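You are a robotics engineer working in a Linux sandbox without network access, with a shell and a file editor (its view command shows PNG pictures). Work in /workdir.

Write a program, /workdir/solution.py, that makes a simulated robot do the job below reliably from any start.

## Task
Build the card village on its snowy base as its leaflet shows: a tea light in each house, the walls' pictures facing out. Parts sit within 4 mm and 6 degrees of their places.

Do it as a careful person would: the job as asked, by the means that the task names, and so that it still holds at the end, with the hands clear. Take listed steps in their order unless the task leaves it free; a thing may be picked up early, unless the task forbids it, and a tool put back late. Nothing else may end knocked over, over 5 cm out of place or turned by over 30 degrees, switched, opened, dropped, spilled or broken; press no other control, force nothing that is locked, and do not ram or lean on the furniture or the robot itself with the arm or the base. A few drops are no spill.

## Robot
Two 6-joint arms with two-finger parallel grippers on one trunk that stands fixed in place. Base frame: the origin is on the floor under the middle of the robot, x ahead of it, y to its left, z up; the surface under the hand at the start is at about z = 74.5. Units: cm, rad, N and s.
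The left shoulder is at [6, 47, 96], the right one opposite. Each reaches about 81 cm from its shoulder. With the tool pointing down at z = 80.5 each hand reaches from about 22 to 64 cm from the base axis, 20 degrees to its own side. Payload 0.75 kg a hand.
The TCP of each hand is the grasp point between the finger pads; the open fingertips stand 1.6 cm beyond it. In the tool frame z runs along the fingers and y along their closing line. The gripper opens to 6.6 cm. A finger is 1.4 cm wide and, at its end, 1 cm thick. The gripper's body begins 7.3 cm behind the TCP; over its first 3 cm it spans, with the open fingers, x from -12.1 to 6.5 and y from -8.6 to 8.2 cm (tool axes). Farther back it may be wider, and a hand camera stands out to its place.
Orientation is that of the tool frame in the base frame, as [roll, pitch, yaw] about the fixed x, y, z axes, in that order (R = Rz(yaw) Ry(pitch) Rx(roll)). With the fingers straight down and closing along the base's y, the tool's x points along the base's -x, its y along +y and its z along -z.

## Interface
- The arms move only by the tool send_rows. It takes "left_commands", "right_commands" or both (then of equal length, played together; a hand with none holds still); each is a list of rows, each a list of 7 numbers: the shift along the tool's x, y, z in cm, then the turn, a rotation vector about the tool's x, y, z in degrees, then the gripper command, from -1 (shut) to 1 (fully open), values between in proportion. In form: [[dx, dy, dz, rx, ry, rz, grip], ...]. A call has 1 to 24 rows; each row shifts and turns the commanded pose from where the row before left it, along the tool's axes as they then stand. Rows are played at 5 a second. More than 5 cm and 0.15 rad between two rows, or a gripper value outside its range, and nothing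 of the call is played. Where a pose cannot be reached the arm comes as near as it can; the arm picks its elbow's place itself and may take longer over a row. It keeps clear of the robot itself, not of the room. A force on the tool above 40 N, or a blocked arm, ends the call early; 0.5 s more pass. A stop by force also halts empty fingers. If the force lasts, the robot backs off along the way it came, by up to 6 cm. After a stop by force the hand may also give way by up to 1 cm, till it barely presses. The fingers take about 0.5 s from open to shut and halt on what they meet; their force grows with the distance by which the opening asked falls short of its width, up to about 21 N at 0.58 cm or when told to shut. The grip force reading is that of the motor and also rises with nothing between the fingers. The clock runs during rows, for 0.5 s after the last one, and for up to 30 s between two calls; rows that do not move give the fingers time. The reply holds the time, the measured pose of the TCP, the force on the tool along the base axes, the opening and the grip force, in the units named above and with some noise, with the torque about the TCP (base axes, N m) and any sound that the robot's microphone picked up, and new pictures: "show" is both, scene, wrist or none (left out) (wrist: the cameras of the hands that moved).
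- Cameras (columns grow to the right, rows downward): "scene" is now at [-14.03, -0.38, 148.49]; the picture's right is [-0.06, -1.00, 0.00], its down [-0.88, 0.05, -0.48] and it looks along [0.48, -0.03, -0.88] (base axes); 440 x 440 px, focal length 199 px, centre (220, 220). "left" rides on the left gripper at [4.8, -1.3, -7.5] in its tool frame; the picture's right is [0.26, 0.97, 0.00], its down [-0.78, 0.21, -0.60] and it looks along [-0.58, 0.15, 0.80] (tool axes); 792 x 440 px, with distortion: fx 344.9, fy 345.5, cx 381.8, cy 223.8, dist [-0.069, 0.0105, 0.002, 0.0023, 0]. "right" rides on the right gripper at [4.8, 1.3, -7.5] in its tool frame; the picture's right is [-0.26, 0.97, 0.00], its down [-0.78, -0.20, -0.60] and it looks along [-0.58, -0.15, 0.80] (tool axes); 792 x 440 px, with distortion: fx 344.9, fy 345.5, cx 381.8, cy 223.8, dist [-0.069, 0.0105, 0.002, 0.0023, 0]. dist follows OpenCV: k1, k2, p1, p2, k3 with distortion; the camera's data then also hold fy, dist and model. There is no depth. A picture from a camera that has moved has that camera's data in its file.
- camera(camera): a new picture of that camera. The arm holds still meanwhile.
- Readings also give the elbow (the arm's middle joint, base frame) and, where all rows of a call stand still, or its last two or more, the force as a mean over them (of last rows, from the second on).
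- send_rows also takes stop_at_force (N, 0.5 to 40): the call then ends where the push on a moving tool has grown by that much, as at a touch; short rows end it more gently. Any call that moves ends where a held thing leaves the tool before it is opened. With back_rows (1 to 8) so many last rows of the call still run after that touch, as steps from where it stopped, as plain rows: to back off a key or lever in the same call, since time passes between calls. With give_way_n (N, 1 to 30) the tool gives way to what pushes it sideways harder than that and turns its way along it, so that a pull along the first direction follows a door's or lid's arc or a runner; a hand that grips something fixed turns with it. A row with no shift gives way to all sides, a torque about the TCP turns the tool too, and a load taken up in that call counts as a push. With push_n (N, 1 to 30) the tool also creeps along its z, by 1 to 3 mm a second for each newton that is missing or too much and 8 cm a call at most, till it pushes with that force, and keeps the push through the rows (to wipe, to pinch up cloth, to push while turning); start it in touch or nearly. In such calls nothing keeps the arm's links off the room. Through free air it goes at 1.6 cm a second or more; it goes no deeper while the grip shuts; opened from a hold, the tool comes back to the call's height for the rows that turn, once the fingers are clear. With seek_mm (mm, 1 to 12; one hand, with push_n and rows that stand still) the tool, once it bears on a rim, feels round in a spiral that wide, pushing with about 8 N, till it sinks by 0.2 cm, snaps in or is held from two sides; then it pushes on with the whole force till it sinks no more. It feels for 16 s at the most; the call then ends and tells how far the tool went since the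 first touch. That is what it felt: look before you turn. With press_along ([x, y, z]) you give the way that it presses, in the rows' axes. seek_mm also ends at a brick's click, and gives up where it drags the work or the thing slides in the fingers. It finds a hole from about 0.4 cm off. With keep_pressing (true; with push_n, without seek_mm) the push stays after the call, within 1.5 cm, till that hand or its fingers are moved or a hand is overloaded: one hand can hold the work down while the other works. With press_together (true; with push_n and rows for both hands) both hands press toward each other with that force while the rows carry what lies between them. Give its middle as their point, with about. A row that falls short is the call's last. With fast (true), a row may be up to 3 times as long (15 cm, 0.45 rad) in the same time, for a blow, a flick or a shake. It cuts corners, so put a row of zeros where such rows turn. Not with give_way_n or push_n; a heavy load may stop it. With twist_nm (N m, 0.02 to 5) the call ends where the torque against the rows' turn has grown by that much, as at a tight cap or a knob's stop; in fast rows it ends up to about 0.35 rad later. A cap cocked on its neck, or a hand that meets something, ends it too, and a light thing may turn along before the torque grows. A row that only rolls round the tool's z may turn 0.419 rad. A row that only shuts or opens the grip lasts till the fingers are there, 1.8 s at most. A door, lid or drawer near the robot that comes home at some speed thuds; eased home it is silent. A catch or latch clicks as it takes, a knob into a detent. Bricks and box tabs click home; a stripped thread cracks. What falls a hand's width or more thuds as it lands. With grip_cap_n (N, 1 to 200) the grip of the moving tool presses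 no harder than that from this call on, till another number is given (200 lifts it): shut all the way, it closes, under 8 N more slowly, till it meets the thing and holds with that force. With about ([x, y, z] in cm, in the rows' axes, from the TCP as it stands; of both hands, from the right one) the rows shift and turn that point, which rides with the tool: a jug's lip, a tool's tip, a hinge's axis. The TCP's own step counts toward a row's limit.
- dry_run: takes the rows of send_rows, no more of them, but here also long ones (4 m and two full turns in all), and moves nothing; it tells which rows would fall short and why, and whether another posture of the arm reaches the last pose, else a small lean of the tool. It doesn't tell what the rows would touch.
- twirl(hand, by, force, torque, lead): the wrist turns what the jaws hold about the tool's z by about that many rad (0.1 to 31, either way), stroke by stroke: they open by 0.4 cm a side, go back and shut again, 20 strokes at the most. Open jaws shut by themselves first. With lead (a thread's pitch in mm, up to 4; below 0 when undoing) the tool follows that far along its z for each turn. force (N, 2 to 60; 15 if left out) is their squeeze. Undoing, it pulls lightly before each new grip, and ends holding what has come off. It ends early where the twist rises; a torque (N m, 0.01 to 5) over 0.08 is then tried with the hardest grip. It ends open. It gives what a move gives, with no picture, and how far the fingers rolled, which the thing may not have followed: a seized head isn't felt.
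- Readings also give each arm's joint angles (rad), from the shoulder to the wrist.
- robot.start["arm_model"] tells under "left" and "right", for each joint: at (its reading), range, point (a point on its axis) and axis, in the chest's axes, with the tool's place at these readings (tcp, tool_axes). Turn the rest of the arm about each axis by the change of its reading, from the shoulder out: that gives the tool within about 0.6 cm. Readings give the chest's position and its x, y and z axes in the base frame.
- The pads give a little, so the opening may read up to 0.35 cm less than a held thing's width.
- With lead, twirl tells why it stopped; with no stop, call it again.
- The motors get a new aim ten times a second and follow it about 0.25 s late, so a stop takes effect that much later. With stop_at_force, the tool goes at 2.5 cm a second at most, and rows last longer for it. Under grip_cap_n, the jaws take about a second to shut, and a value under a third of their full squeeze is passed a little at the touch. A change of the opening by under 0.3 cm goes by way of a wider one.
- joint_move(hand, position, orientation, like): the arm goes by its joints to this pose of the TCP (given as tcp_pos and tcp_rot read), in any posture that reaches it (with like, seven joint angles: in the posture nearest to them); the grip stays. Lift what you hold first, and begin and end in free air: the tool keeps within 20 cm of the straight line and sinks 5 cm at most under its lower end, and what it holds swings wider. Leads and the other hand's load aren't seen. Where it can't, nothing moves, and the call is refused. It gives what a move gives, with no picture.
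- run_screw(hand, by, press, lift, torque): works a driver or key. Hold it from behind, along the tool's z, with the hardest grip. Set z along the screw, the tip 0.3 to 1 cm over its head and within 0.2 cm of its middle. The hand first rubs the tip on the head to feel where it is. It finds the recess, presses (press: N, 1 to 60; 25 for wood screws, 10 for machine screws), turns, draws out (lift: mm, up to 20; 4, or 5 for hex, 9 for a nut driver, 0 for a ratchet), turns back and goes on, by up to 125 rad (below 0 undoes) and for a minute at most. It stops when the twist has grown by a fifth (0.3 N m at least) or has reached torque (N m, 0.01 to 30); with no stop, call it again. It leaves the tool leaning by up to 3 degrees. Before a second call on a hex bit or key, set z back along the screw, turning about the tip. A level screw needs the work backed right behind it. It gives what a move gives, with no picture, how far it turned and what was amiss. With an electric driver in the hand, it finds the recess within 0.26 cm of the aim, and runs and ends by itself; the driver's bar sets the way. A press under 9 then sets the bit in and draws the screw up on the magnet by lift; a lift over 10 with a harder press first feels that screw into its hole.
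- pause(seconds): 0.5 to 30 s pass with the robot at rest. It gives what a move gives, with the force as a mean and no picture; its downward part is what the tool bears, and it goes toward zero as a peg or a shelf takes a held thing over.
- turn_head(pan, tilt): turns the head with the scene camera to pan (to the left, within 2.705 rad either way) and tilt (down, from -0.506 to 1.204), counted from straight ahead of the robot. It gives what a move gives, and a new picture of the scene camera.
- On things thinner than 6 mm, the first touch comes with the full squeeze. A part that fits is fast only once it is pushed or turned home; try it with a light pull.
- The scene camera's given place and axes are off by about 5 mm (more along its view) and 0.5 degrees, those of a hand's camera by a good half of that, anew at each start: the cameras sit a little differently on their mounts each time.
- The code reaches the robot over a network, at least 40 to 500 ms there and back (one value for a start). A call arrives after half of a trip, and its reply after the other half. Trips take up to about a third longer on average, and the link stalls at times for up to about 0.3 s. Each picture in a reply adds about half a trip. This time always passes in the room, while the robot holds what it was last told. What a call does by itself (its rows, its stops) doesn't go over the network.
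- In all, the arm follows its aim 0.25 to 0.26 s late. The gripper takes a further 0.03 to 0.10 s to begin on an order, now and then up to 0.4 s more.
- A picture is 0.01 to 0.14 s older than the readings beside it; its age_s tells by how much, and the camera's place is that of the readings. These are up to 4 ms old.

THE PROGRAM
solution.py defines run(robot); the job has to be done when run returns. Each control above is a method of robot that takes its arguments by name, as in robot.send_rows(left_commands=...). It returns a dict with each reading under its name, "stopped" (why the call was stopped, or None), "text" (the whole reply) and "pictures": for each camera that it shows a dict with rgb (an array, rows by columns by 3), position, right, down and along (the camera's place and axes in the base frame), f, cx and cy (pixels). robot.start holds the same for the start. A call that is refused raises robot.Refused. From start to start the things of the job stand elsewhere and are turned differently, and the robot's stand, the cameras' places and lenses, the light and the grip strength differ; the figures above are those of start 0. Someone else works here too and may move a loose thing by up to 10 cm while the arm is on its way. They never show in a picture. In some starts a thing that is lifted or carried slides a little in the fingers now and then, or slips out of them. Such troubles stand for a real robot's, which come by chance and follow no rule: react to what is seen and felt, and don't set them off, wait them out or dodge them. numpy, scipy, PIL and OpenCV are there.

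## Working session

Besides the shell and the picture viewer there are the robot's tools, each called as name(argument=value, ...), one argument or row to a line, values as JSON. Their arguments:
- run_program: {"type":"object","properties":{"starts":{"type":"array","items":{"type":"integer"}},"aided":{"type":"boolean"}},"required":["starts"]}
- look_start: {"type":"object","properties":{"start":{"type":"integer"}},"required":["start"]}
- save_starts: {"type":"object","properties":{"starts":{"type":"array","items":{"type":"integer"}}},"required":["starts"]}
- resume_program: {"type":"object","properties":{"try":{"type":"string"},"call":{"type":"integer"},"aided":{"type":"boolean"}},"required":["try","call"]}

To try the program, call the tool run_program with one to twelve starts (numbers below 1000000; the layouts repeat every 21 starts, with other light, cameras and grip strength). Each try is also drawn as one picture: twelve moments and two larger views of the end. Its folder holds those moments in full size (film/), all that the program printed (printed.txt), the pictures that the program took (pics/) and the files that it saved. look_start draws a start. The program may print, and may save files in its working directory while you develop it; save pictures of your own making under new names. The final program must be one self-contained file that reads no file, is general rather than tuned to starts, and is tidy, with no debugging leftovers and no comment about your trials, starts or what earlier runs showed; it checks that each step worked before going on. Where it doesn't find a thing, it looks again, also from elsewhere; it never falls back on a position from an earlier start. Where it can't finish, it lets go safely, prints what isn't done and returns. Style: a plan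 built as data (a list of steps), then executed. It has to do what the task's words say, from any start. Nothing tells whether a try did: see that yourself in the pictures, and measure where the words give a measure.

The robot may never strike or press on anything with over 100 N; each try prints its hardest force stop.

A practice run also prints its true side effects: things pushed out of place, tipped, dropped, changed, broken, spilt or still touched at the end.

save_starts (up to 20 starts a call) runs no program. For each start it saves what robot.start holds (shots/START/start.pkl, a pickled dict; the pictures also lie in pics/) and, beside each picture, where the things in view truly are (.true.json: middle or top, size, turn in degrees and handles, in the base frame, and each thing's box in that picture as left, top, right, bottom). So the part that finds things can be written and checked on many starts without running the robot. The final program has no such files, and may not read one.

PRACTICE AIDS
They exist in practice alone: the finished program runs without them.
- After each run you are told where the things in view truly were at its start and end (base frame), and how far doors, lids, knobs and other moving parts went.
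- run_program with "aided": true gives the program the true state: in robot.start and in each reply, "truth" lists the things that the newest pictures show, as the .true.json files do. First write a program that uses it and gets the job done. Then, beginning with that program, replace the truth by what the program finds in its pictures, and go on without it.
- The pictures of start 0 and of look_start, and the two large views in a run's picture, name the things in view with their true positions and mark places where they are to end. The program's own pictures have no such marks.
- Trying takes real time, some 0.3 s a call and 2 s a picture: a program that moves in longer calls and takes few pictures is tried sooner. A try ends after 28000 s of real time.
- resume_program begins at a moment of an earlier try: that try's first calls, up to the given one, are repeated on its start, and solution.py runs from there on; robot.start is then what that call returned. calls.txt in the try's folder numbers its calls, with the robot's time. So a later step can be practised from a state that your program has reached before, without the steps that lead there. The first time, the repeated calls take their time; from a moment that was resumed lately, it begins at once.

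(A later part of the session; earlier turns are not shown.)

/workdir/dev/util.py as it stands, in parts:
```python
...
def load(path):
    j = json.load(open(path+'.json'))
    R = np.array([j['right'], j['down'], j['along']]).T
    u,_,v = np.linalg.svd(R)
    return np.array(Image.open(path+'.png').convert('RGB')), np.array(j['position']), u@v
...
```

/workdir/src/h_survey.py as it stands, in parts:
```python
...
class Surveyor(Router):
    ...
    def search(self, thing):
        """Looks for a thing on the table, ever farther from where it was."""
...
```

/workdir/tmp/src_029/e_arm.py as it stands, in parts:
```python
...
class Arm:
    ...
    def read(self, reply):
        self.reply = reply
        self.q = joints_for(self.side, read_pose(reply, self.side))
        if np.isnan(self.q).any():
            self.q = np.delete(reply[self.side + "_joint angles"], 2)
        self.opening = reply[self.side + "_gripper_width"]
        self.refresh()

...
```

View /workdir/tmp/b.png

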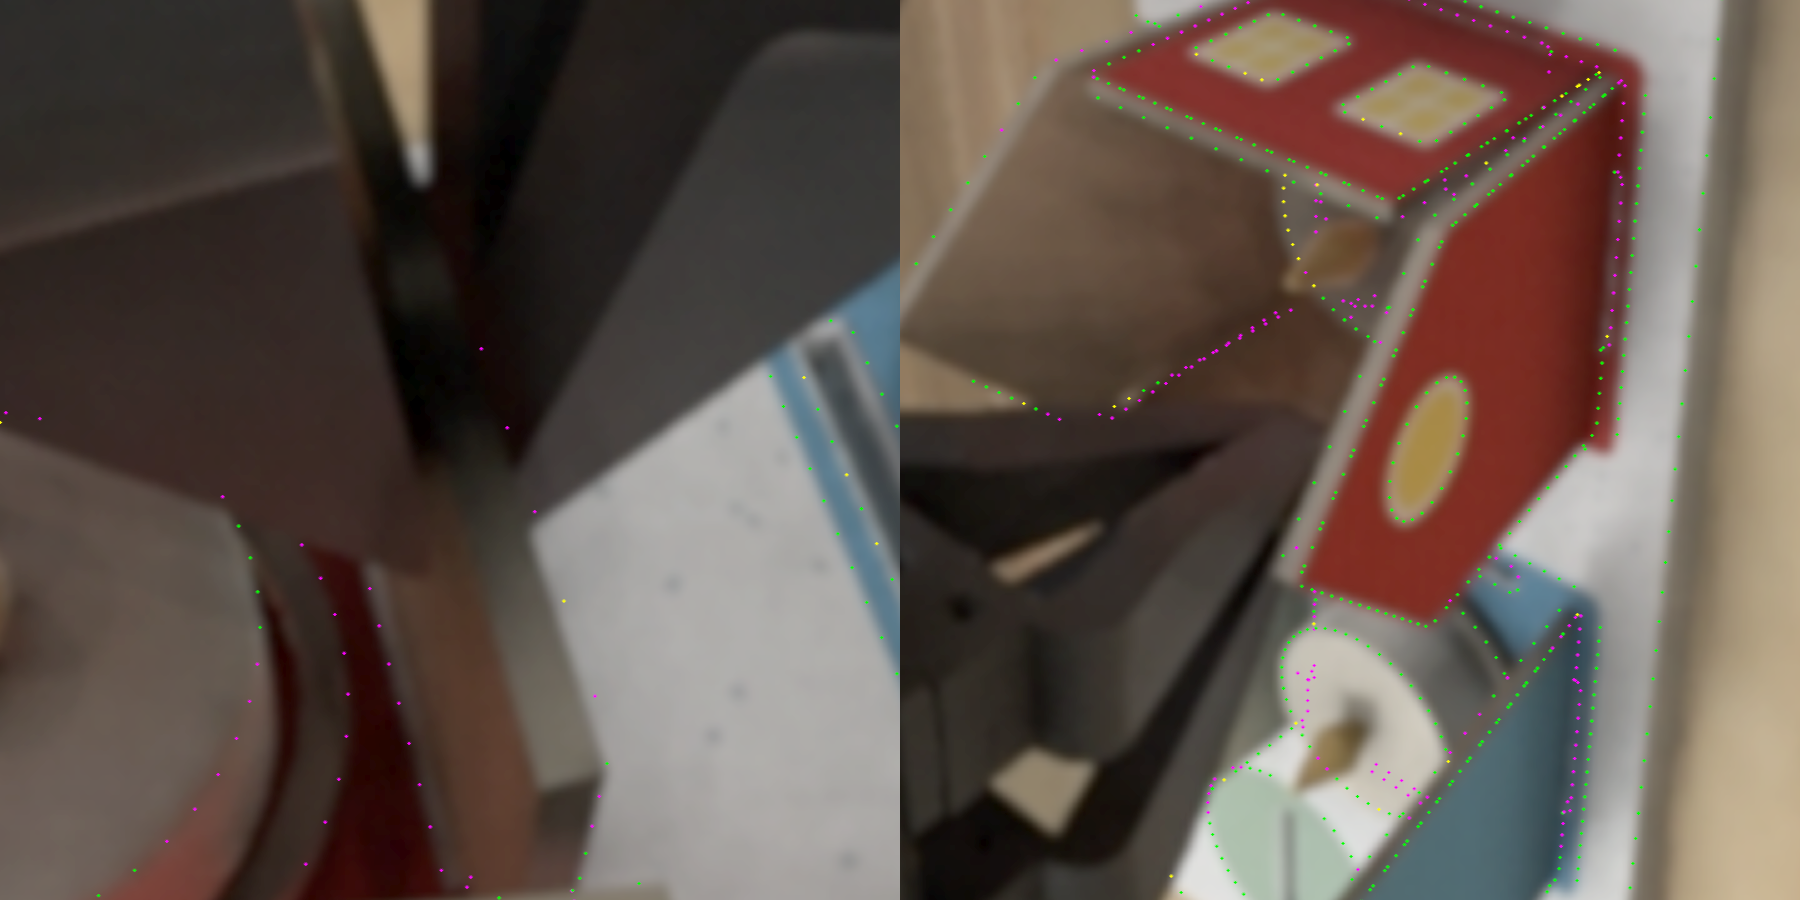

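```bash
cd /workdir && awk '/LEG tall/{f=1} f' runs/029_start183/notes.txt | sed 's/red-window[^ ]* //g; s/blue-window[^ ]* //g; s/red-door[^ ]* //; s/blue-door[^ ]* //; s/red-gable[^ ]* //; s/blue-gable[^ ]* //' | cut -c1-140 | grep -v "^[0-9]* way" | awk '!(/leans/ && $3==a && $4==b){print} /leans/{a=$3;b=$4}' | head -120
```

```text
825 LEG tall left [-0.06 0.00 -8.60 0.00 5.00 0.00]
835 leans short:-0.2 short:-0.0 blue-gable:0.1
835 before tall [46 52] 3.60
841 shut 0.27 [0.04 -0.03 -0.06 0.10 0.06 0.41]
842 lifted [0.27 0.24 -0.57 0.65 -0.49 -0.30] 0.58
851 leans short:0.1 short:-0.0 blue-gable:0.1
851 load [23 41] [89 136] 0.27
851 hover [0.10 -0.02 -0.16 -0.10 -0.69 -0.39] hold [0.03 0.01 -0.08 0.01 -0.74 0.00]
854 leans short:0.2 short:-0.0 blue-gable:0.1
854 load [26 41] [88 134] 0.27
857 settled [-0.17 0.18 3.49 0.11 0.30 -0.20]
858 plunged [0.11 0.01 2.65 -0.73 -0.57 -0.19] 0.00
859 slid [-0.05 -0.00 0.82 -0.02 0.03 -0.28] 0.05
860 sunk [-0.07 -0.06 0.04 -0.73 -0.58 0.17] 0.15
861 resight tall 77 168 130.10 [0.00 0.00 0.00 0.00 0.00 0.00]
861 load [27 41] [50 127] 0.27
861 in [-0.05 -0.05 -0.06 -0.78 -0.40 0.16]
861 down [-0.05 -0.05 -0.06 -0.78 -0.40 0.16] 0.14
864 leans short:-1.0 short:-0.0 blue-gable:0.1
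864 placed [111 213] [-0.05 -0.01 -0.02 0.23 -0.10 0.07]
864 DONE red tall
864 LEG tall right [-0.06 0.00 -8.60 0.00 5.00 0.00]
873 before tall [36 42] 3.60
880 shut 0.28 [-0.07 -0.02 -0.38 0.30 0.03 -0.19]
881 lifted [0.11 0.00 -0.15 -0.03 -0.23 0.03] 0.15
888 leans short:-1.0 short:-0.1 blue-gable:0.1
888 load [29 41] [121 147] 0.28
888 hover [0.24 -0.07 -0.08 -0.02 -0.55 0.21] hold [-0.08 0.00 -0.31 -0.04 -0.23 -0.02]
893 leans short:-1.0 short:-0.3 blue-gable:0.1
893 load [27 41] [106 142] 0.28
895 settled [-0.03 0.07 3.27 0.03 0.17 0.34]
896 plunged [-0.17 -0.19 2.57 -0.56 0.54 0.29] 0.15
897 slid [0.13 0.17 0.92 0.17 -0.10 0.09] 0.34
898 sunk [0.38 0.25 0.72 -0.05 -0.23 0.10] 0.77
899 leans short:-1.0 short:-5.6 blue-gable:0.1
899 load [25 41] [68 118] 0.28
899 in [-0.03 0.24 0.77 -0.05 2.86 0.10]
899 down [-0.03 0.24 0.77 -0.05 2.86 0.10] 0.74
903 leans short:-1.0 short:-5.8 blue-gable:0.1
903 placed [75 184] [-0.05 -0.00 0.01 -0.92 -0.02 -0.00]
903 resight tall 75 184 127.50 [0.00 0.00 0.00 0.00 0.00 0.00]
903 DONE blue tall
906 leans short:-0.8 short:-5.9 blue-gable:0.1
906 examined roof [124 152]
906 placed [124 152] [0.00 -0.04 -0.08 -0.05 -0.12 -0.08]
909 examined roof [118 148]
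909 placed [118 148] [0.01 -0.05 -0.06 0.31 -0.14 0.05]
913 leans short:-0.8 short:-5.8 blue-gable:0.1
913 examined tall [14 194]
913 placed [14 194] [0.03 0.01 0.01 -1.00 0.03 0.01]
913 resight tall 14 194 135 [0.11 0.31 0.31 -0.35 3.16 0.37]
913 TROUBLE the tall sits askew
  @work  @inspect  @straighten  @track  @<genexpr>  @rests_at  @check_placed
918 leans short:-0.7 short:-5.8 blue-gable:0.1
918 examined tall [107 146]
918 placed [107 146] [0.01 -0.01 -0.02 -0.25 -0.05 0.07]
918 TROUBLE no hand can set the short straight
  @work  @advance  @straighten  @plumb
918 TROUBLE no hand can set the short straight
  @work  @advance  @straighten  @plumb
918 TROUBLE no hand can set the short straight
  @work  @advance  @straighten  @plumb
918 TROUBLE no hand can set the short straight
  @work  @advance  @straighten  @plumb
918 TROUBLE no hand can set the short straight
  @work  @advance  @straighten  @plumb
918 TROUBLE no hand can set the short straight
  @work  @advance  @straighten  @plumb
918 TROUBLE no hand can set the short straight
  @work  @advance  @straighten  @plumb
918 TROUBLE no hand can set the short straight
  @work  @advance  @straighten  @plumb
918 TROUBLE no hand can set the short straight
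  @work  @advance  @straighten  @plumb
918 TROUBLE no hand can set the short straight
  @work  @advance  @straighten  @plumb
918 schedule ['tall:1.4']
918 LEG tall right [-0.06 0.00 -8.60 0.00 5.00 0.00]
927 leans short:-0.7 short:-5.5 blue-gable:0.1
927 before tall [12 44] 3.60
931 shut 0.26 [-0.02 0.08 0.22 0.07 -0.09 0.10]
932 lifted [-0.04 0.04 -0.12 0.05 0.02 -0.07] 0.12
933 lifted [-0.04 0.01 -0.24 0.04 0.03 -0.21] 0.24
934 lifted [0.02 0.05 -0.25 0.18 0.10 0.22] 0.26
939 leans short:-0.9 short:-0.2 blue-gable:0.1
939 load [28 41] [100 131] 0.26
939 hover [-0.10 -0.02 0.73 -0.22 -0.11 0.09] hold [0.00 0.01 0.63 0.01 -0.42 -0.01]
942 leans short:-0.8 short:-0.1 blue-gable:0.1
942 load [28 40] [88 129] 0.26
943 settled [-0.03 -0.14 3.54 -0.09 0.08 0.22]
944 plunged [0.26 0.18 2.40 0.77 -0.74 -0.01] 0.02
945 slid [-0.06 -0.05 0.79 0.14 0.03 -0.05] 0.25
946 sunk [-0.13 -0.12 -0.01 0.74 -0.23 0.01] 0.16
947 load [26 40] [74 118] 0.26
947 in [-0.07 -0.12 -0.06 0.72 -0.66 -0.05]
947 down [-0.07 -0.12 -0.06 0.72 -0.66 -0.05] 0.20
950 leans short:-0.8 short:-0.4 blue-gable:0.1
950 placed [138 192] [-0.06 -0.02 -0.02 0.50 0.01 -0.04]
950 DONE blue tall
955 leans short:-0.7 short:-0.4 blue-gable:0.1
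955 examined roof [81 107]
955 placed [81 107] [-0.03 -0.03 -0.07 0.24 0.09 -0.03]
958 leans short:-1.1 short:-0.4 blue-gable:0.1
958 examined roof [107 123]
958 placed [107 123] [-0.02 -0.06 -0.07 0.31 -0.09 0.32]
962 examined tall [86 150]
962 placed [86 150] [-0.07 0.00 -0.01 0.37 -0.01 -0.01]
965 leans short:-0.9 short:-0.5 blue-gable:0.1
965 examined tall [106 147]
965 placed [106 147] [-0.09 -0.03 -0.03 0.12 0.02 -0.15]
```

```bash
cd /workdir && grep -n -B3 -A14 " TOW " runs/029_start173/notes.txt | grep -v leans | cut -c1-150 | head -60; grep -h " drawn \| TOW " runs/02[5-9]*/notes.txt | cut -c1-110; sed -n 95,200p src/e_arm.py
```

```text
116-145 placed [92 96] [0.09 -0.02 0.03 0.81 0.04 -0.00]
117-145 DONE red light
118-145 schedule ['red door:1.0', 'blue gable:1.0', 'blue door:2.1', 'red gable:2.2']
119:145 TOW red door right [1.56 -3.56 0.01 0.00 -0.01 -0.10]
121-153 before red door [19 20] 3.60
122-163 shut 0.22 [-0.01 -0.01 -0.11 -0.19 0.08 -0.04]
123-168 drawn 3.43
125-176 candidate rack 0.72 305 456 [53.77 -6.60 75.90] [0.00 0.00 1.00]
126-176 candidate rack 0.67 45 301 [58.70 -16.91 75.90] [0.00 0.00 1.00]
127-176 candidate rack 0.65 55 252 [60.32 -16.95 75.90] [-0.00 0.00 1.00]
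128-176 candidate rack 0.61 138 463 [53.37 -4.95 75.90] [0.00 -0.00 1.00]
129-176 candidate rack 0.58 91 406 [55.70 -6.23 75.90] [-0.00 0.00 1.00]
130-176 candidate rack 0.50 11 243 [64.43 -17.45 75.90] [0.00 0.00 1.00]
131-176 candidate rack 0.63 62 269 [59.53 -16.79 75.90] [0.00 -0.00 1.00]
132-176 candidate rack 0.51 52 468 [45.11 2.91 75.90] [0.00 -0.00 1.00]
133-176 candidate rack 0.91 41 1099 [43.13 8.15 75.90] [0.00 0.00 1.00]
171 TOW red door right [2.95 -2.40 -0.00 -0.00 0.00 5.06]
188 drawn 0.64 1.01
822 TOW tall right [-1.36 -0.93 -0.00 0.00 0.00 1.53]
836 drawn 0.22 1.61
376 TOW short right [3.01 -2.33 0.01 -0.00 0.01 -0.46]
391 drawn 0.95 0.99
146 TOW blue window left [0.07 -2.44 0.01 -0.00 0.02 4.87]
168 drawn 0.93 2.48
96 TOW red door right [0.05 -3.60 0.00 0.00 0.00 -5.00]
110 drawn 0.40 2.64
97 TOW short left [-2.99 -1.23 0.00 0.00 0.00 2.50]
110 drawn 0.81 0.96
158 TOW blue window right [0.58 -3.58 0.00 -0.00 -0.01 9.88]
175 drawn 0.97 2.11
153 TOW blue window left [-1.66 -3.50 0.01 0.00 -0.02 2.42]
168 drawn 0.69 0.90
436 TOW red door right [3.09 -2.39 0.00 -0.00 0.01 4.72]
449 drawn 0.92 0.63
145 TOW red door right [1.56 -3.56 0.01 0.00 -0.01 -0.10]
168 drawn 3.43
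145 TOW blue window left [-1.72 -2.34 0.01 -0.01 0.02 -2.64]
162 drawn 0.34
676 TOW short right [3.19 -0.57 -0.00 0.00 0.00 0.03]
694 drawn 1.58
153 TOW blue window left [0.10 -2.42 0.01 0.00 0.02 4.99]
175 drawn 2.00
288 TOW blue window right [-1.44 -3.80 0.00 0.01 0.01 4.86]
305 drawn 0.27
    def anchor(self, aim):
        """Sets the commanded pose outright, since it drifts as rows add up."""
        self.aim, pose = aim, forward(self.side, aim)
        with contextlib.suppress(self.robot.Refused):
            self.read(self.robot.joint_move(hand=self.side, position=pose[:3, 3].tolist(),
                                            orientation=Rotation.from_matrix(pose[:3, :3]).as_euler("xyz").tolist(),
                                            like=list(self.reply[self.side + "_joint angles"])))

    def row(self, twist):
        return [*map(float, twist / spread(1, 1)), float(np.clip(2 * self.grip / OPEN - 1, -1, 1))]

    def play(self, aims):
        """Sends the joints through these aims."""
        rows, last = [], self.aim
        for aim in np.clip(aims, *(LIMITS + (0.01, -0.01)).T):
            distance, angle = apart(forward(self.side, last), forward(self.side, aim))
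            stops = [forward(self.side, q) for q in np.linspace(last, aim, 2 + int(max(distance / 4.5, angle / 7.5)))]
            rows += [self.row(twist) for twist in map(between, stops, stops[1:])]
            last = aim
        for first in range(0, len(rows), 24):
            try:
                self.read(self.robot.send_rows(**{self.side + "_commands": rows[first:first + 24]}))
                stopped = self.reply["stopped"] or "out of reach" in self.reply["text"] and "out of reach"
            except self.robot.Refused as refusal:
                stopped = refusal
            if stopped:
                self.anchor(self.q)
                raise Trouble(f"the {self.side} arm was stopped: {stopped}")
        self.aim = last

    def jaws(self, opening):
        self.grip = opening
        self.play([self.aim] * 3)

    def relax(self):
        """Aims about where the joints are, so that the hand pushes on nothing."""
        behind = np.clip(self.aim - self.q, self.lead[1], self.lead[0])
        behind[1] = self.lead[:, 1].mean()
        self.play(np.linspace(self.aim, self.q + behind, 4)[1:])

    @property
    def strain(self):
        """How far (cm) the tool is held back from its aim by more than the joints' friction."""
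        behind = self.aim - self.q
        return np.linalg.norm(jacobian(self.side, self.q)[:3] @ (behind - np.clip(behind, self.lead[1], self.lead[0])))

    def follow(self, path):
        """Goes through these readings, aiming past them by as much as the joints trail."""
        path = np.array(path)
        ways = np.tanh(np.diff(path, axis=0, prepend=[self.q]) / 0.001)
        lead, aims = np.clip(self.aim - self.q, self.lead[1], self.lead[0]), []
        for q, way in zip(path, ways):
            lead = lead + abs(way) * (np.where(way > 0, *self.lead) - lead)
            aims.append(q + lead)
        self.play(aims)

    def line(self, pose, pace=0.5):
        """Moves the tool straight to a pose, by about pace cm a row."""
        distance, angle = apart(self.hand.pose, pose)
        count = int(max(distance, angle / 5) / pace) + 1
        path = [self.posture(blend(self.hand.pose, pose, (i + 1) / count), 0.1) for i in range(count)]
        if any(q is None for q in path) or abs(np.diff([self.q] + path, axis=0)).max() > 0.5:
            raise NoWay(f"the {self.side} arm cannot go straight there")
        self.follow(path)

    def levers(self, offset):
        """How a frame at an offset from the tool moves, in its own axes, for each joint's turn."""
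        return adjoint(inverse(offset)) @ jacobian(self.side, self.q + self.errors[:6])

    def settle(self, goal, offset, tolerance, height=0.0, effort=1.2):
        """Nudges the joints till a frame at an offset from the tool is at its goal; returns the error left, in tolerances.

        With a height, the frame stays that far above the goal, on the arc along which the shoulder alone would lower it.
        The arm gives up where its strain exceeds the effort."""
        weigh, grain = np.diag(1 / spread(*tolerance)), np.array([1.5, 1, 1, 0.6, 0.6, 1.2]) * DEG
        if height:
            arc = self.levers(offset)[:, 1] / self.levers(offset)[2, 1]
            goal = goal @ step(height * arc)
            weigh[:2, 2] = -weigh[:2, :2] @ arc[:2]
        for left in range(10, -1, -1):
            error = weigh @ between(self.hand.pose @ offset, goal)
            if abs(error).max() < 1 or self.strain > effort or not left:
                return abs(error).max()
            J = weigh @ self.levers(offset)
            change = 0.85 * np.linalg.solve(J.T @ J + np.diag(grain ** -2.0), J.T @ error)
            way = np.sign(change) * (abs(change) * np.linalg.norm(J, axis=0) > 0.35)
            slack = way * np.where(way > 0, *self.lead) - 0.1 * np.ptp(self.lead, axis=0)
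            before, further = self.q, np.maximum(way * (self.aim - self.q), slack)
            self.play(np.linspace(self.aim, np.where(way, self.q + change + way * further, self.aim), 4)[1:])
            for row, sign in enumerate((1, -1)):
                moved = (way == sign) & (sign * (self.q - before) > 0.002) & (self.strain < 1.2)
                self.lead[row, moved] += 0.3 * np.clip(self.aim - self.q - self.lead[row], -0.01, 0.01)[moved]

    def sink(self, depth, upright=True):
        """Lowers the load with the wrist left still: straight down, or by the shoulder alone."""
        levers, change = self.levers(self.hold)[:3, :3], np.zeros(6)
        change[:3] = np.linalg.solve(levers, -depth * Z) if upright else -depth * Y / levers[2, 1]
        start, moving = self.q + np.where(change > 0, *self.lead), abs(change) > 0.003
        self.play([np.where(moving, start + part * change, self.aim) for part in np.linspace(0, 1, 3 + int(depth / 0.25))])

    def wriggle(self):
        """Shakes the wrist and the heading loose while the shoulder keeps pressing."""
        middle = np.where(np.arange(6) == 1, self.aim, self.q + self.lead.mean(0) / 2 + (self.aim - self.q) / 2)
        swing = (np.ptp(self.lead, axis=0) / 2 + (0.001, 0, 0, 0.006, 0.006, 0.014)) * (1, 0, 1, 1, 1, 1)
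        phases = np.outer(np.arange(12), (1, 0, 1, 1, 1, 1.5)) * np.pi / 3 + (0, 0, 0.5 * np.pi, 0, 0.5 * np.pi, 0)
        self.play([*(middle + swing * np.sin(phases)), middle])
```

```bash
cd /workdir && python - <<'EOF'
import re,glob
for f in sorted(glob.glob('runs/02[5-9]*/notes.txt')):
    name='';out=[]
    L=open(f).read().split('\n')
    for l in L:
        w=l.split()
        if len(w)>1 and w[1]=='LEG': name=w[2]; way=False
        if len(w)>1 and w[1]=='way': way=True
        if len(w)>1 and name=='tall' and w[1] in('sunk','wriggled','in'):
            v=re.search(r'\[([^\]]*)\]',l).group(1).split()
            if abs(float(v[2]))>0.25: out.append(w[1]+':'+','.join(v[:3]))
    last=[l for l in L if ' leans ' in l][-1]
    print(f[5:-10],*out,'|',*re.findall(r'short:(\S+)',last))
EOF
```

```text
Traceback (most recent call last):
  File "<stdin>", line 12, in <module>
IndexError: list index out of range
```

```bash
cd /workdir && python - <<'EOF'
import re,glob
for f in sorted(glob.glob('runs/02[5-9]*/notes.txt')):
    name='';out=[]
    L=open(f).read().split('\n')
    for l in L:
        w=l.split()
        if len(w)>1 and w[1]=='LEG': name=w[2]; way=False
        if len(w)>1 and name=='tall' and w[1] in('sunk','wriggled','in'):
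            v=re.search(r'\[([^\]]*)\]',l).group(1).split()
            if abs(float(v[2]))>0.25: out.append(w[1]+':'+','.join(v[:3]))
    last=(['']+[l for l in L if ' leans ' in l])[-1]
    print(f[5:-10],*out,'|',*re.findall(r'short:(\S+)',last))
EOF
```

```text
025_start110 |
025_start111 |
025_start113 | 0.0?
025_start116 |
025_start120 |
025_start123 |
026_start135 | 0.2 0.6
026_start138 sunk:-0.47,0.25,0.72 in:-0.20,0.13,0.67 | 0.5 -0.1
026_start139 | 0.1 0.1
026_start140 | -0.1 0.3
026_start142 sunk:-0.43,0.19,0.40 | -0.2 -0.0
026_start143 |
026_start145 sunk:-0.14,0.21,0.78 in:-0.09,0.18,0.80 | -0.4 0.4
026_start148 | 0.0 -0.1
027_start143 |
028_start147 sunk:0.17,-0.29,0.26 | -0.0 0.4
028_start149 | 0.1 -0.0
028_start150 | 0.2 0.6
028_start151 | -0.2 0.5
028_start154 |
028_start157 | 0.2 -0.3
028_start158 | -0.2 -0.5
028_start164 sunk:-0.44,0.19,0.74 in:-0.20,0.10,0.73 sunk:0.42,0.22,0.75 in:0.17,0.11,0.76 | 0.1 -0.5
029_start173 | -0.0 0.3
029_start174 | 0.2 -0.1
029_start175 sunk:0.62,0.13,0.49 in:0.13,0.14,0.59 | 0.0 0.3
029_start176 sunk:-0.30,-0.15,0.79 in:-0.16,-0.13,0.73 | -0.2 -0.1
029_start178 sunk:0.38,-0.45,1.16 | -0.0 -0.1
029_start183 sunk:0.38,0.25,0.72 in:-0.03,0.24,0.77 | -0.9 -0.5
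029_start184 sunk:0.58,0.35,0.49 in:0.05,0.35,0.49 | -0.1 -0.0
029_start186 | -0.1 -0.5
029_start187 | -0.1 0.2
029_start20 | -0.1 -0.0
```

```bash
cd /workdir && ls runs/029_start173 | grep -v "^look" | head; grep -n -A12 "^176 candidate rack 0.91" runs/029_start173/notes.txt | cut -c1-150; sed -n 160,172p runs/029_start173/calls.txt | cut -c1-420; grep -n "found rack\|towed" runs/02[5-9]*/notes.txt | cut -c1-140
```

```text
calls.txt
film
film.png
log.pkl
moves.pkl
notes.txt
o0012_0.jpg
o0017_0.jpg
o0021_0.jpg
o0025_0.jpg
133:176 candidate rack 0.91 41 1099 [43.13 8.15 75.90] [0.00 0.00 1.00]
134-176 candidate rack 0.69 305 456 [53.77 -6.60 75.90] [0.00 0.00 1.00]
135-176 candidate rack 0.65 50 246 [60.56 -17.18 75.90] [-0.00 0.00 1.00]
136-176 candidate rack 0.70 94 1157 [46.98 -2.50 75.90] [-0.00 0.00 1.00]
137-176 candidate rack 0.67 28 654 [58.82 -23.08 75.90] [-0.00 -0.00 1.00]
138-176 candidate rack 0.81 44 1237 [62.64 -19.83 75.90] [-0.00 0.00 1.00]
139-176 candidate rack 0.61 63 1570 [61.20 -12.46 75.90] [-0.00 0.00 1.00]
140-176 candidate rack 0.69 124 1151 [47.32 -4.12 75.90] [-0.00 0.00 1.00]
141-180 leans
142-180 candidate rack 5.60 1348 1759 [53.74 -6.56 75.88] [0.00 0.00 1.00]
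143-180 candidate rack 3.44 297 1759 [55.22 -6.66 75.90] [-0.00 -0.00 1.00]
144-180 candidate rack 3.05 287 1751 [53.63 -7.84 75.90] [-0.00 0.00 1.00]
145-180 candidate rack 2.77 169 1779 [54.72 -5.66 75.90] [0.00 -0.00 1.00]
160 543.5 s send_rows
161 544.7 s send_rows
162 546.1 s send_rows
163 547.6 s send_rows
164 551.1 s send_rows
165 552.4 s send_rows
166 553.7 s send_rows
167 555.0 s send_rows
168 556.4 s send_rows
169 557.7 s send_rows
170 560.0 s send_rows
171 562.9 s send_rows
172 564.3 s joint_move
runs/026_start139/notes.txt:202:215 found rack [-0.02 0.23 -0.03 0.00 0.01 -1.27] [54.99 -14.24 75.87] [-0.00 0.00 1.00]
runs/026_start139/notes.txt:203:215 towed [-0.25 0.16 -0.03 0.00 0.01 -1.39]
runs/026_start139/notes.txt:592:846 found rack [-0.13 0.44 -0.01 0.00 0.00 -1.17] [54.09 -12.81 75.89] [-0.00 0.00 1.00]
runs/026_start139/notes.txt:593:846 towed [-0.15 0.45 -0.01 0.00 0.00 -1.17]
runs/026_start142/notes.txt:294:403 found rack [-0.12 0.03 -0.00 -0.00 0.01 -1.04] [53.32 0.24 75.90] [-0.00 -0.00 1.00]
runs/026_start142/notes.txt:295:403 towed [-0.46 -0.09 -0.00 -0.00 0.01 -0.95]
runs/026_start145/notes.txt:133:179 found rack [0.02 0.06 -0.00 0.00 -0.00 -0.86] [54.52 -1.50 75.90] [0.00 0.00 1.00]
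runs/026_start145/notes.txt:134:179 towed [-0.19 0.49 -0.00 -0.00 -0.01 -0.82]
runs/026_start148/notes.txt:171:150 found rack [0.07 -0.07 -0.04 -0.00 -0.00 -0.08] [51.05 2.59 75.86] [0.00 -0.00 1.00]
runs/026_start148/notes.txt:172:150 towed [0.16 0.12 -0.04 -0.00 0.00 -0.30]
runs/028_start147/notes.txt:94:121 found rack [0.42 -0.13 -0.00 0.00 -0.00 -1.21] [51.67 -0.59 75.90] [0.00 0.00 1.00]
runs/028_start147/notes.txt:95:121 towed [0.72 -0.26 0.00 0.00 0.00 -1.16]
runs/028_start150/notes.txt:185:194 found rack [0.03 -0.30 -0.01 0.00 0.00 -1.89] [53.15 -11.66 75.89] [-0.00 0.00 1.00]
runs/028_start150/notes.txt:186:194 towed [0.45 -0.05 -0.00 0.00 0.00 -2.19]
runs/028_start151/notes.txt:167:187 found rack [0.24 0.09 -0.01 0.00 0.01 -0.35] [52.67 0.06 75.89] [-0.00 0.00 1.00]
runs/028_start151/notes.txt:168:187 towed [0.14 0.43 -0.01 -0.00 0.01 -0.05]
runs/028_start157/notes.txt:371:456 found rack [-0.03 0.13 -0.01 0.00 -0.00 -1.44] [53.01 -10.05 75.89] [0.00 0.00 1.00]
runs/028_start157/notes.txt:372:456 towed [-0.34 0.09 -0.01 0.00 -0.01 -1.87]
runs/029_start173/notes.txt:150:180 found rack [-0.52 1.22 -0.02 0.00 -0.01 -0.51] [53.74 -6.56 75.88] [0.00 0.00 1.00]
runs/029_start183/notes.txt:167:179 found rack [-0.41 0.19 -0.01 0.00 0.01 1.35] [54.26 6.33 75.89] [-0.00 0.00 1.00]
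runs/029_start183/notes.txt:168:179 towed [-0.39 0.48 -0.01 0.00 0.01 1.75]
runs/029_start184/notes.txt:449:704 found rack [-0.24 -0.22 -0.01 -0.01 0.02 0.73] [53.88 -0.06 75.89] [-0.00 -0.00 1.00]
runs/029_start184/notes.txt:450:704 towed [-0.15 -0.09 -0.01 -0.01 0.01 0.41]
runs/029_start187/notes.txt:150:191 found rack [-0.00 -0.03 -0.01 0.00 0.00 -0.62] [51.81 -0.95 75.89] [-0.00 0.00 1.00]
runs/029_start187/notes.txt:151:191 towed [-0.19 0.27 -0.01 -0.00 -0.00 -0.79]
runs/029_start20/notes.txt:246:316 found rack [0.32 -0.18 -0.01 -0.00 -0.01 -1.19] [53.79 -12.21 75.89] [0.00 -0.00 1.00]
runs/029_start20/notes.txt:247:316 towed [0.06 -0.38 -0.01 -0.01 -0.02 -0.63]
```

```bash
cd /workdir && sed -n 150,175p runs/029_start173/notes.txt | cut -c1-150; python - <<'EOF'
import pickle,numpy as np
L=pickle.load(open('runs/029_start173/log.pkl','rb')); print(type(L),len(L)); 
for r in L[160:173]:
    try:
        d=[x for x in r if isinstance(x,dict)] if not isinstance(r,dict) else [r]
        for x in d:
            if 'right_tcp_pos' in x: print(x['clock'],x['right_tcp_pos'],x['right_tcp_rot'],x['right_force'],x['right_gripper_width'],x.get('stopped'))
    except Exception as e: print(e)
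EOF
```

```text
180 found rack [-0.52 1.22 -0.02 0.00 -0.01 -0.51] [53.74 -6.56 75.88] [0.00 0.00 1.00]
185 leans
185 examined tall [116 135]
185 placed [116 135] [-0.02 -0.01 -0.04 -0.01 0.04 -0.14]
189 leans
189 examined blue gable [153 157]
189 placed [153 157] [-0.06 0.01 0.02 0.29 -0.01 0.15]
193 leans
193 examined blue window [195 218]
193 placed [195 218] [-0.03 0.00 -0.03 0.51 0.08 -0.08]
197 leans
197 examined red gable [130 144]
197 placed [130 144] [-0.00 0.00 0.01 0.35 0.03 -0.05]
200 leans
200 examined tall [106 136]
200 placed [106 136] [0.01 -0.01 -0.04 0.38 0.07 -0.11]
204 leans
204 examined blue door [185 212]
204 placed [185 212] [-0.05 0.01 -0.01 0.32 -0.04 -0.02]
208 leans
208 examined red window [129 130]
208 placed [129 130] [0.04 0.00 -0.02 0.78 0.04 -0.08]
212 leans
212 examined short [109 115]
212 placed [109 115] [0.05 -0.00 0.05 -0.09 0.02 -0.01]
215 leans
<class 'list'> 972
544.7 [52.03, -10.14, 82.29] [-3.135, -0.153, 1.606] [11.5, 8.4, -2.3] 3.6 None
546.1 [51.95, -10.23, 82.43] [-3.136, -0.155, 1.604] [10.9, 8.8, -1.3] 3.6 None
547.6 [51.91, -10.25, 82.45] [-3.135, -0.154, 1.604] [8.4, 6.7, -0.1] 0.22 None
551.1 [49.05, -11.65, 83.29] [3.119, -0.171, 1.609] [9.8, 6.5, 1.4] 0.22 None
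552.4 [48.97, -11.68, 83.3] [3.117, -0.173, 1.613] [6.1, 1.8, 9.4] 0.22 None
553.7 [48.93, -11.67, 83.3] [3.117, -0.171, 1.616] [4.4, 0.1, 13.2] 0.22 None
555.0 [48.87, -11.66, 83.3] [3.117, -0.171, 1.616] [0.9, -1.8, 14.4] 0.22 None
556.4 [48.83, -11.64, 83.29] [3.117, -0.171, 1.618] [7.7, 2.2, 19.0] 0.23 None
557.7 [48.84, -11.63, 83.3] [3.115, -0.171, 1.618] [-1.4, -2.6, 0.3] 0.22 None
560.0 [48.89, -11.61, 83.3] [3.112, -0.173, 1.618] [2.8, 2.6, 0.9] 3.59 None
562.9 [48.86, -12.7, 88.09] [3.108, -0.175, 1.614] [-0.5, 0.0, -4.0] 3.59 None
564.3 [48.87, -12.7, 88.16] [3.107, -0.174, 1.614] [-0.4, 0.1, -4.0] 3.59 None
570.0 [53.48, -19.57, 95.33] [3.063, 0.141, -2.979] [-10.3, -5.9, -2.5] 3.59 None
```

```bash
cd /workdir && python - <<'EOF'
import pickle,numpy as np,glob,re
for f in sorted(glob.glob('runs/02[6-9]*/notes.txt')):
    N=open(f).read().split('\n'); L=None
    for i,l in enumerate(N):
        if ' TOW ' in l:
            side='left' if ' left ' in l else 'right'
            a=next(int(m.split()[0]) for m in N[i:] if ' shut ' in m); b=next(int(m.split()[0]) for m in N[i:] if ' drawn ' in m)
            L=L or pickle.load(open(f[:-9]+'log.pkl','rb'))
            P=[]
            for r in L[a-1:b]:
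                d=[x for x in r if isinstance(x,dict)] if not isinstance(r,dict) else [r]
                P+=[x[side+'_tcp_pos'] for x in d if side+'_tcp_pos' in x]
            P=np.array(P)-P[0]
            print(f[5:-10],l.split('[')[0],'line',P[1].round(2),'end',P[-1].round(2),'z',P[:,2].round(1))
EOF
```

```text
026_start139 171 TOW red door right  line [-2.09 -2.63  0.13] end [-2.27 -3.14  0.16] z [0.  0.1 0.2 0.2 0.2]
026_start139 822 TOW tall right  line [-0.13  0.06  0.02] end [-0.58  1.41  0.03] z [0. 0. 0. 0.]
026_start142 376 TOW short right  line [-2.36 -2.35  0.05] end [-2.47 -2.67  0.06] z [0.  0.  0.  0.1 0.1]
026_start145 146 TOW blue window left  line [-2.    0.05  0.13] end [-2.63 -0.13  0.1 ] z [0.  0.1 0.1 0.1 0.1 0.1 0.1]
026_start148 96 TOW red door right  line [-2.77 -0.29  0.04] end [-3.87  0.2   0.05] z [0.  0.  0.  0.1 0.1 0. ]
028_start147 97 TOW short left  line [-1.76  1.84  0.31] end [-1.91  2.52  0.17] z [0.  0.3 0.2 0.2]
028_start150 158 TOW blue window right  line [-3.8  -0.95  0.13] end [-4.37 -0.94  0.13] z [0.  0.1 0.1 0.1 0.1]
028_start151 153 TOW blue window left  line [-2.91  1.37  0.1 ] end [-3.52  1.42 -0.03] z [ 0.   0.1  0.1  0.  -0. ]
028_start157 436 TOW red door right  line [-2.01 -2.56  0.14] end [-2.23 -3.1   0.13] z [0.  0.1 0.1 0.1]
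029_start173 145 TOW red door right  line [-2.86 -1.4   0.84] end [-3.08 -1.39  0.84] z [0.  0.8 0.8 0.8 0.8 0.8]
029_start183 145 TOW blue window left  line [-1.77  1.41  0.04] end [-2.02  1.65  0.08] z [0.  0.  0.1 0.1]
029_start184 676 TOW short right  line [-0.82 -1.96  0.37] end [-0.58 -3.24  0.03] z [0.  0.4 0.2 0.2 0.2 0. ]
029_start187 153 TOW blue window left  line [-2.1   0.16  0.15] end [-2.75 -0.2   0.13] z [0.  0.2 0.2 0.1 0.1]
029_start20 288 TOW blue window right  line [-2.57  0.06  0.02] end [-4.36  1.64 -0.01] z [ 0.   0.   0.   0.1  0.  -0. ]
```

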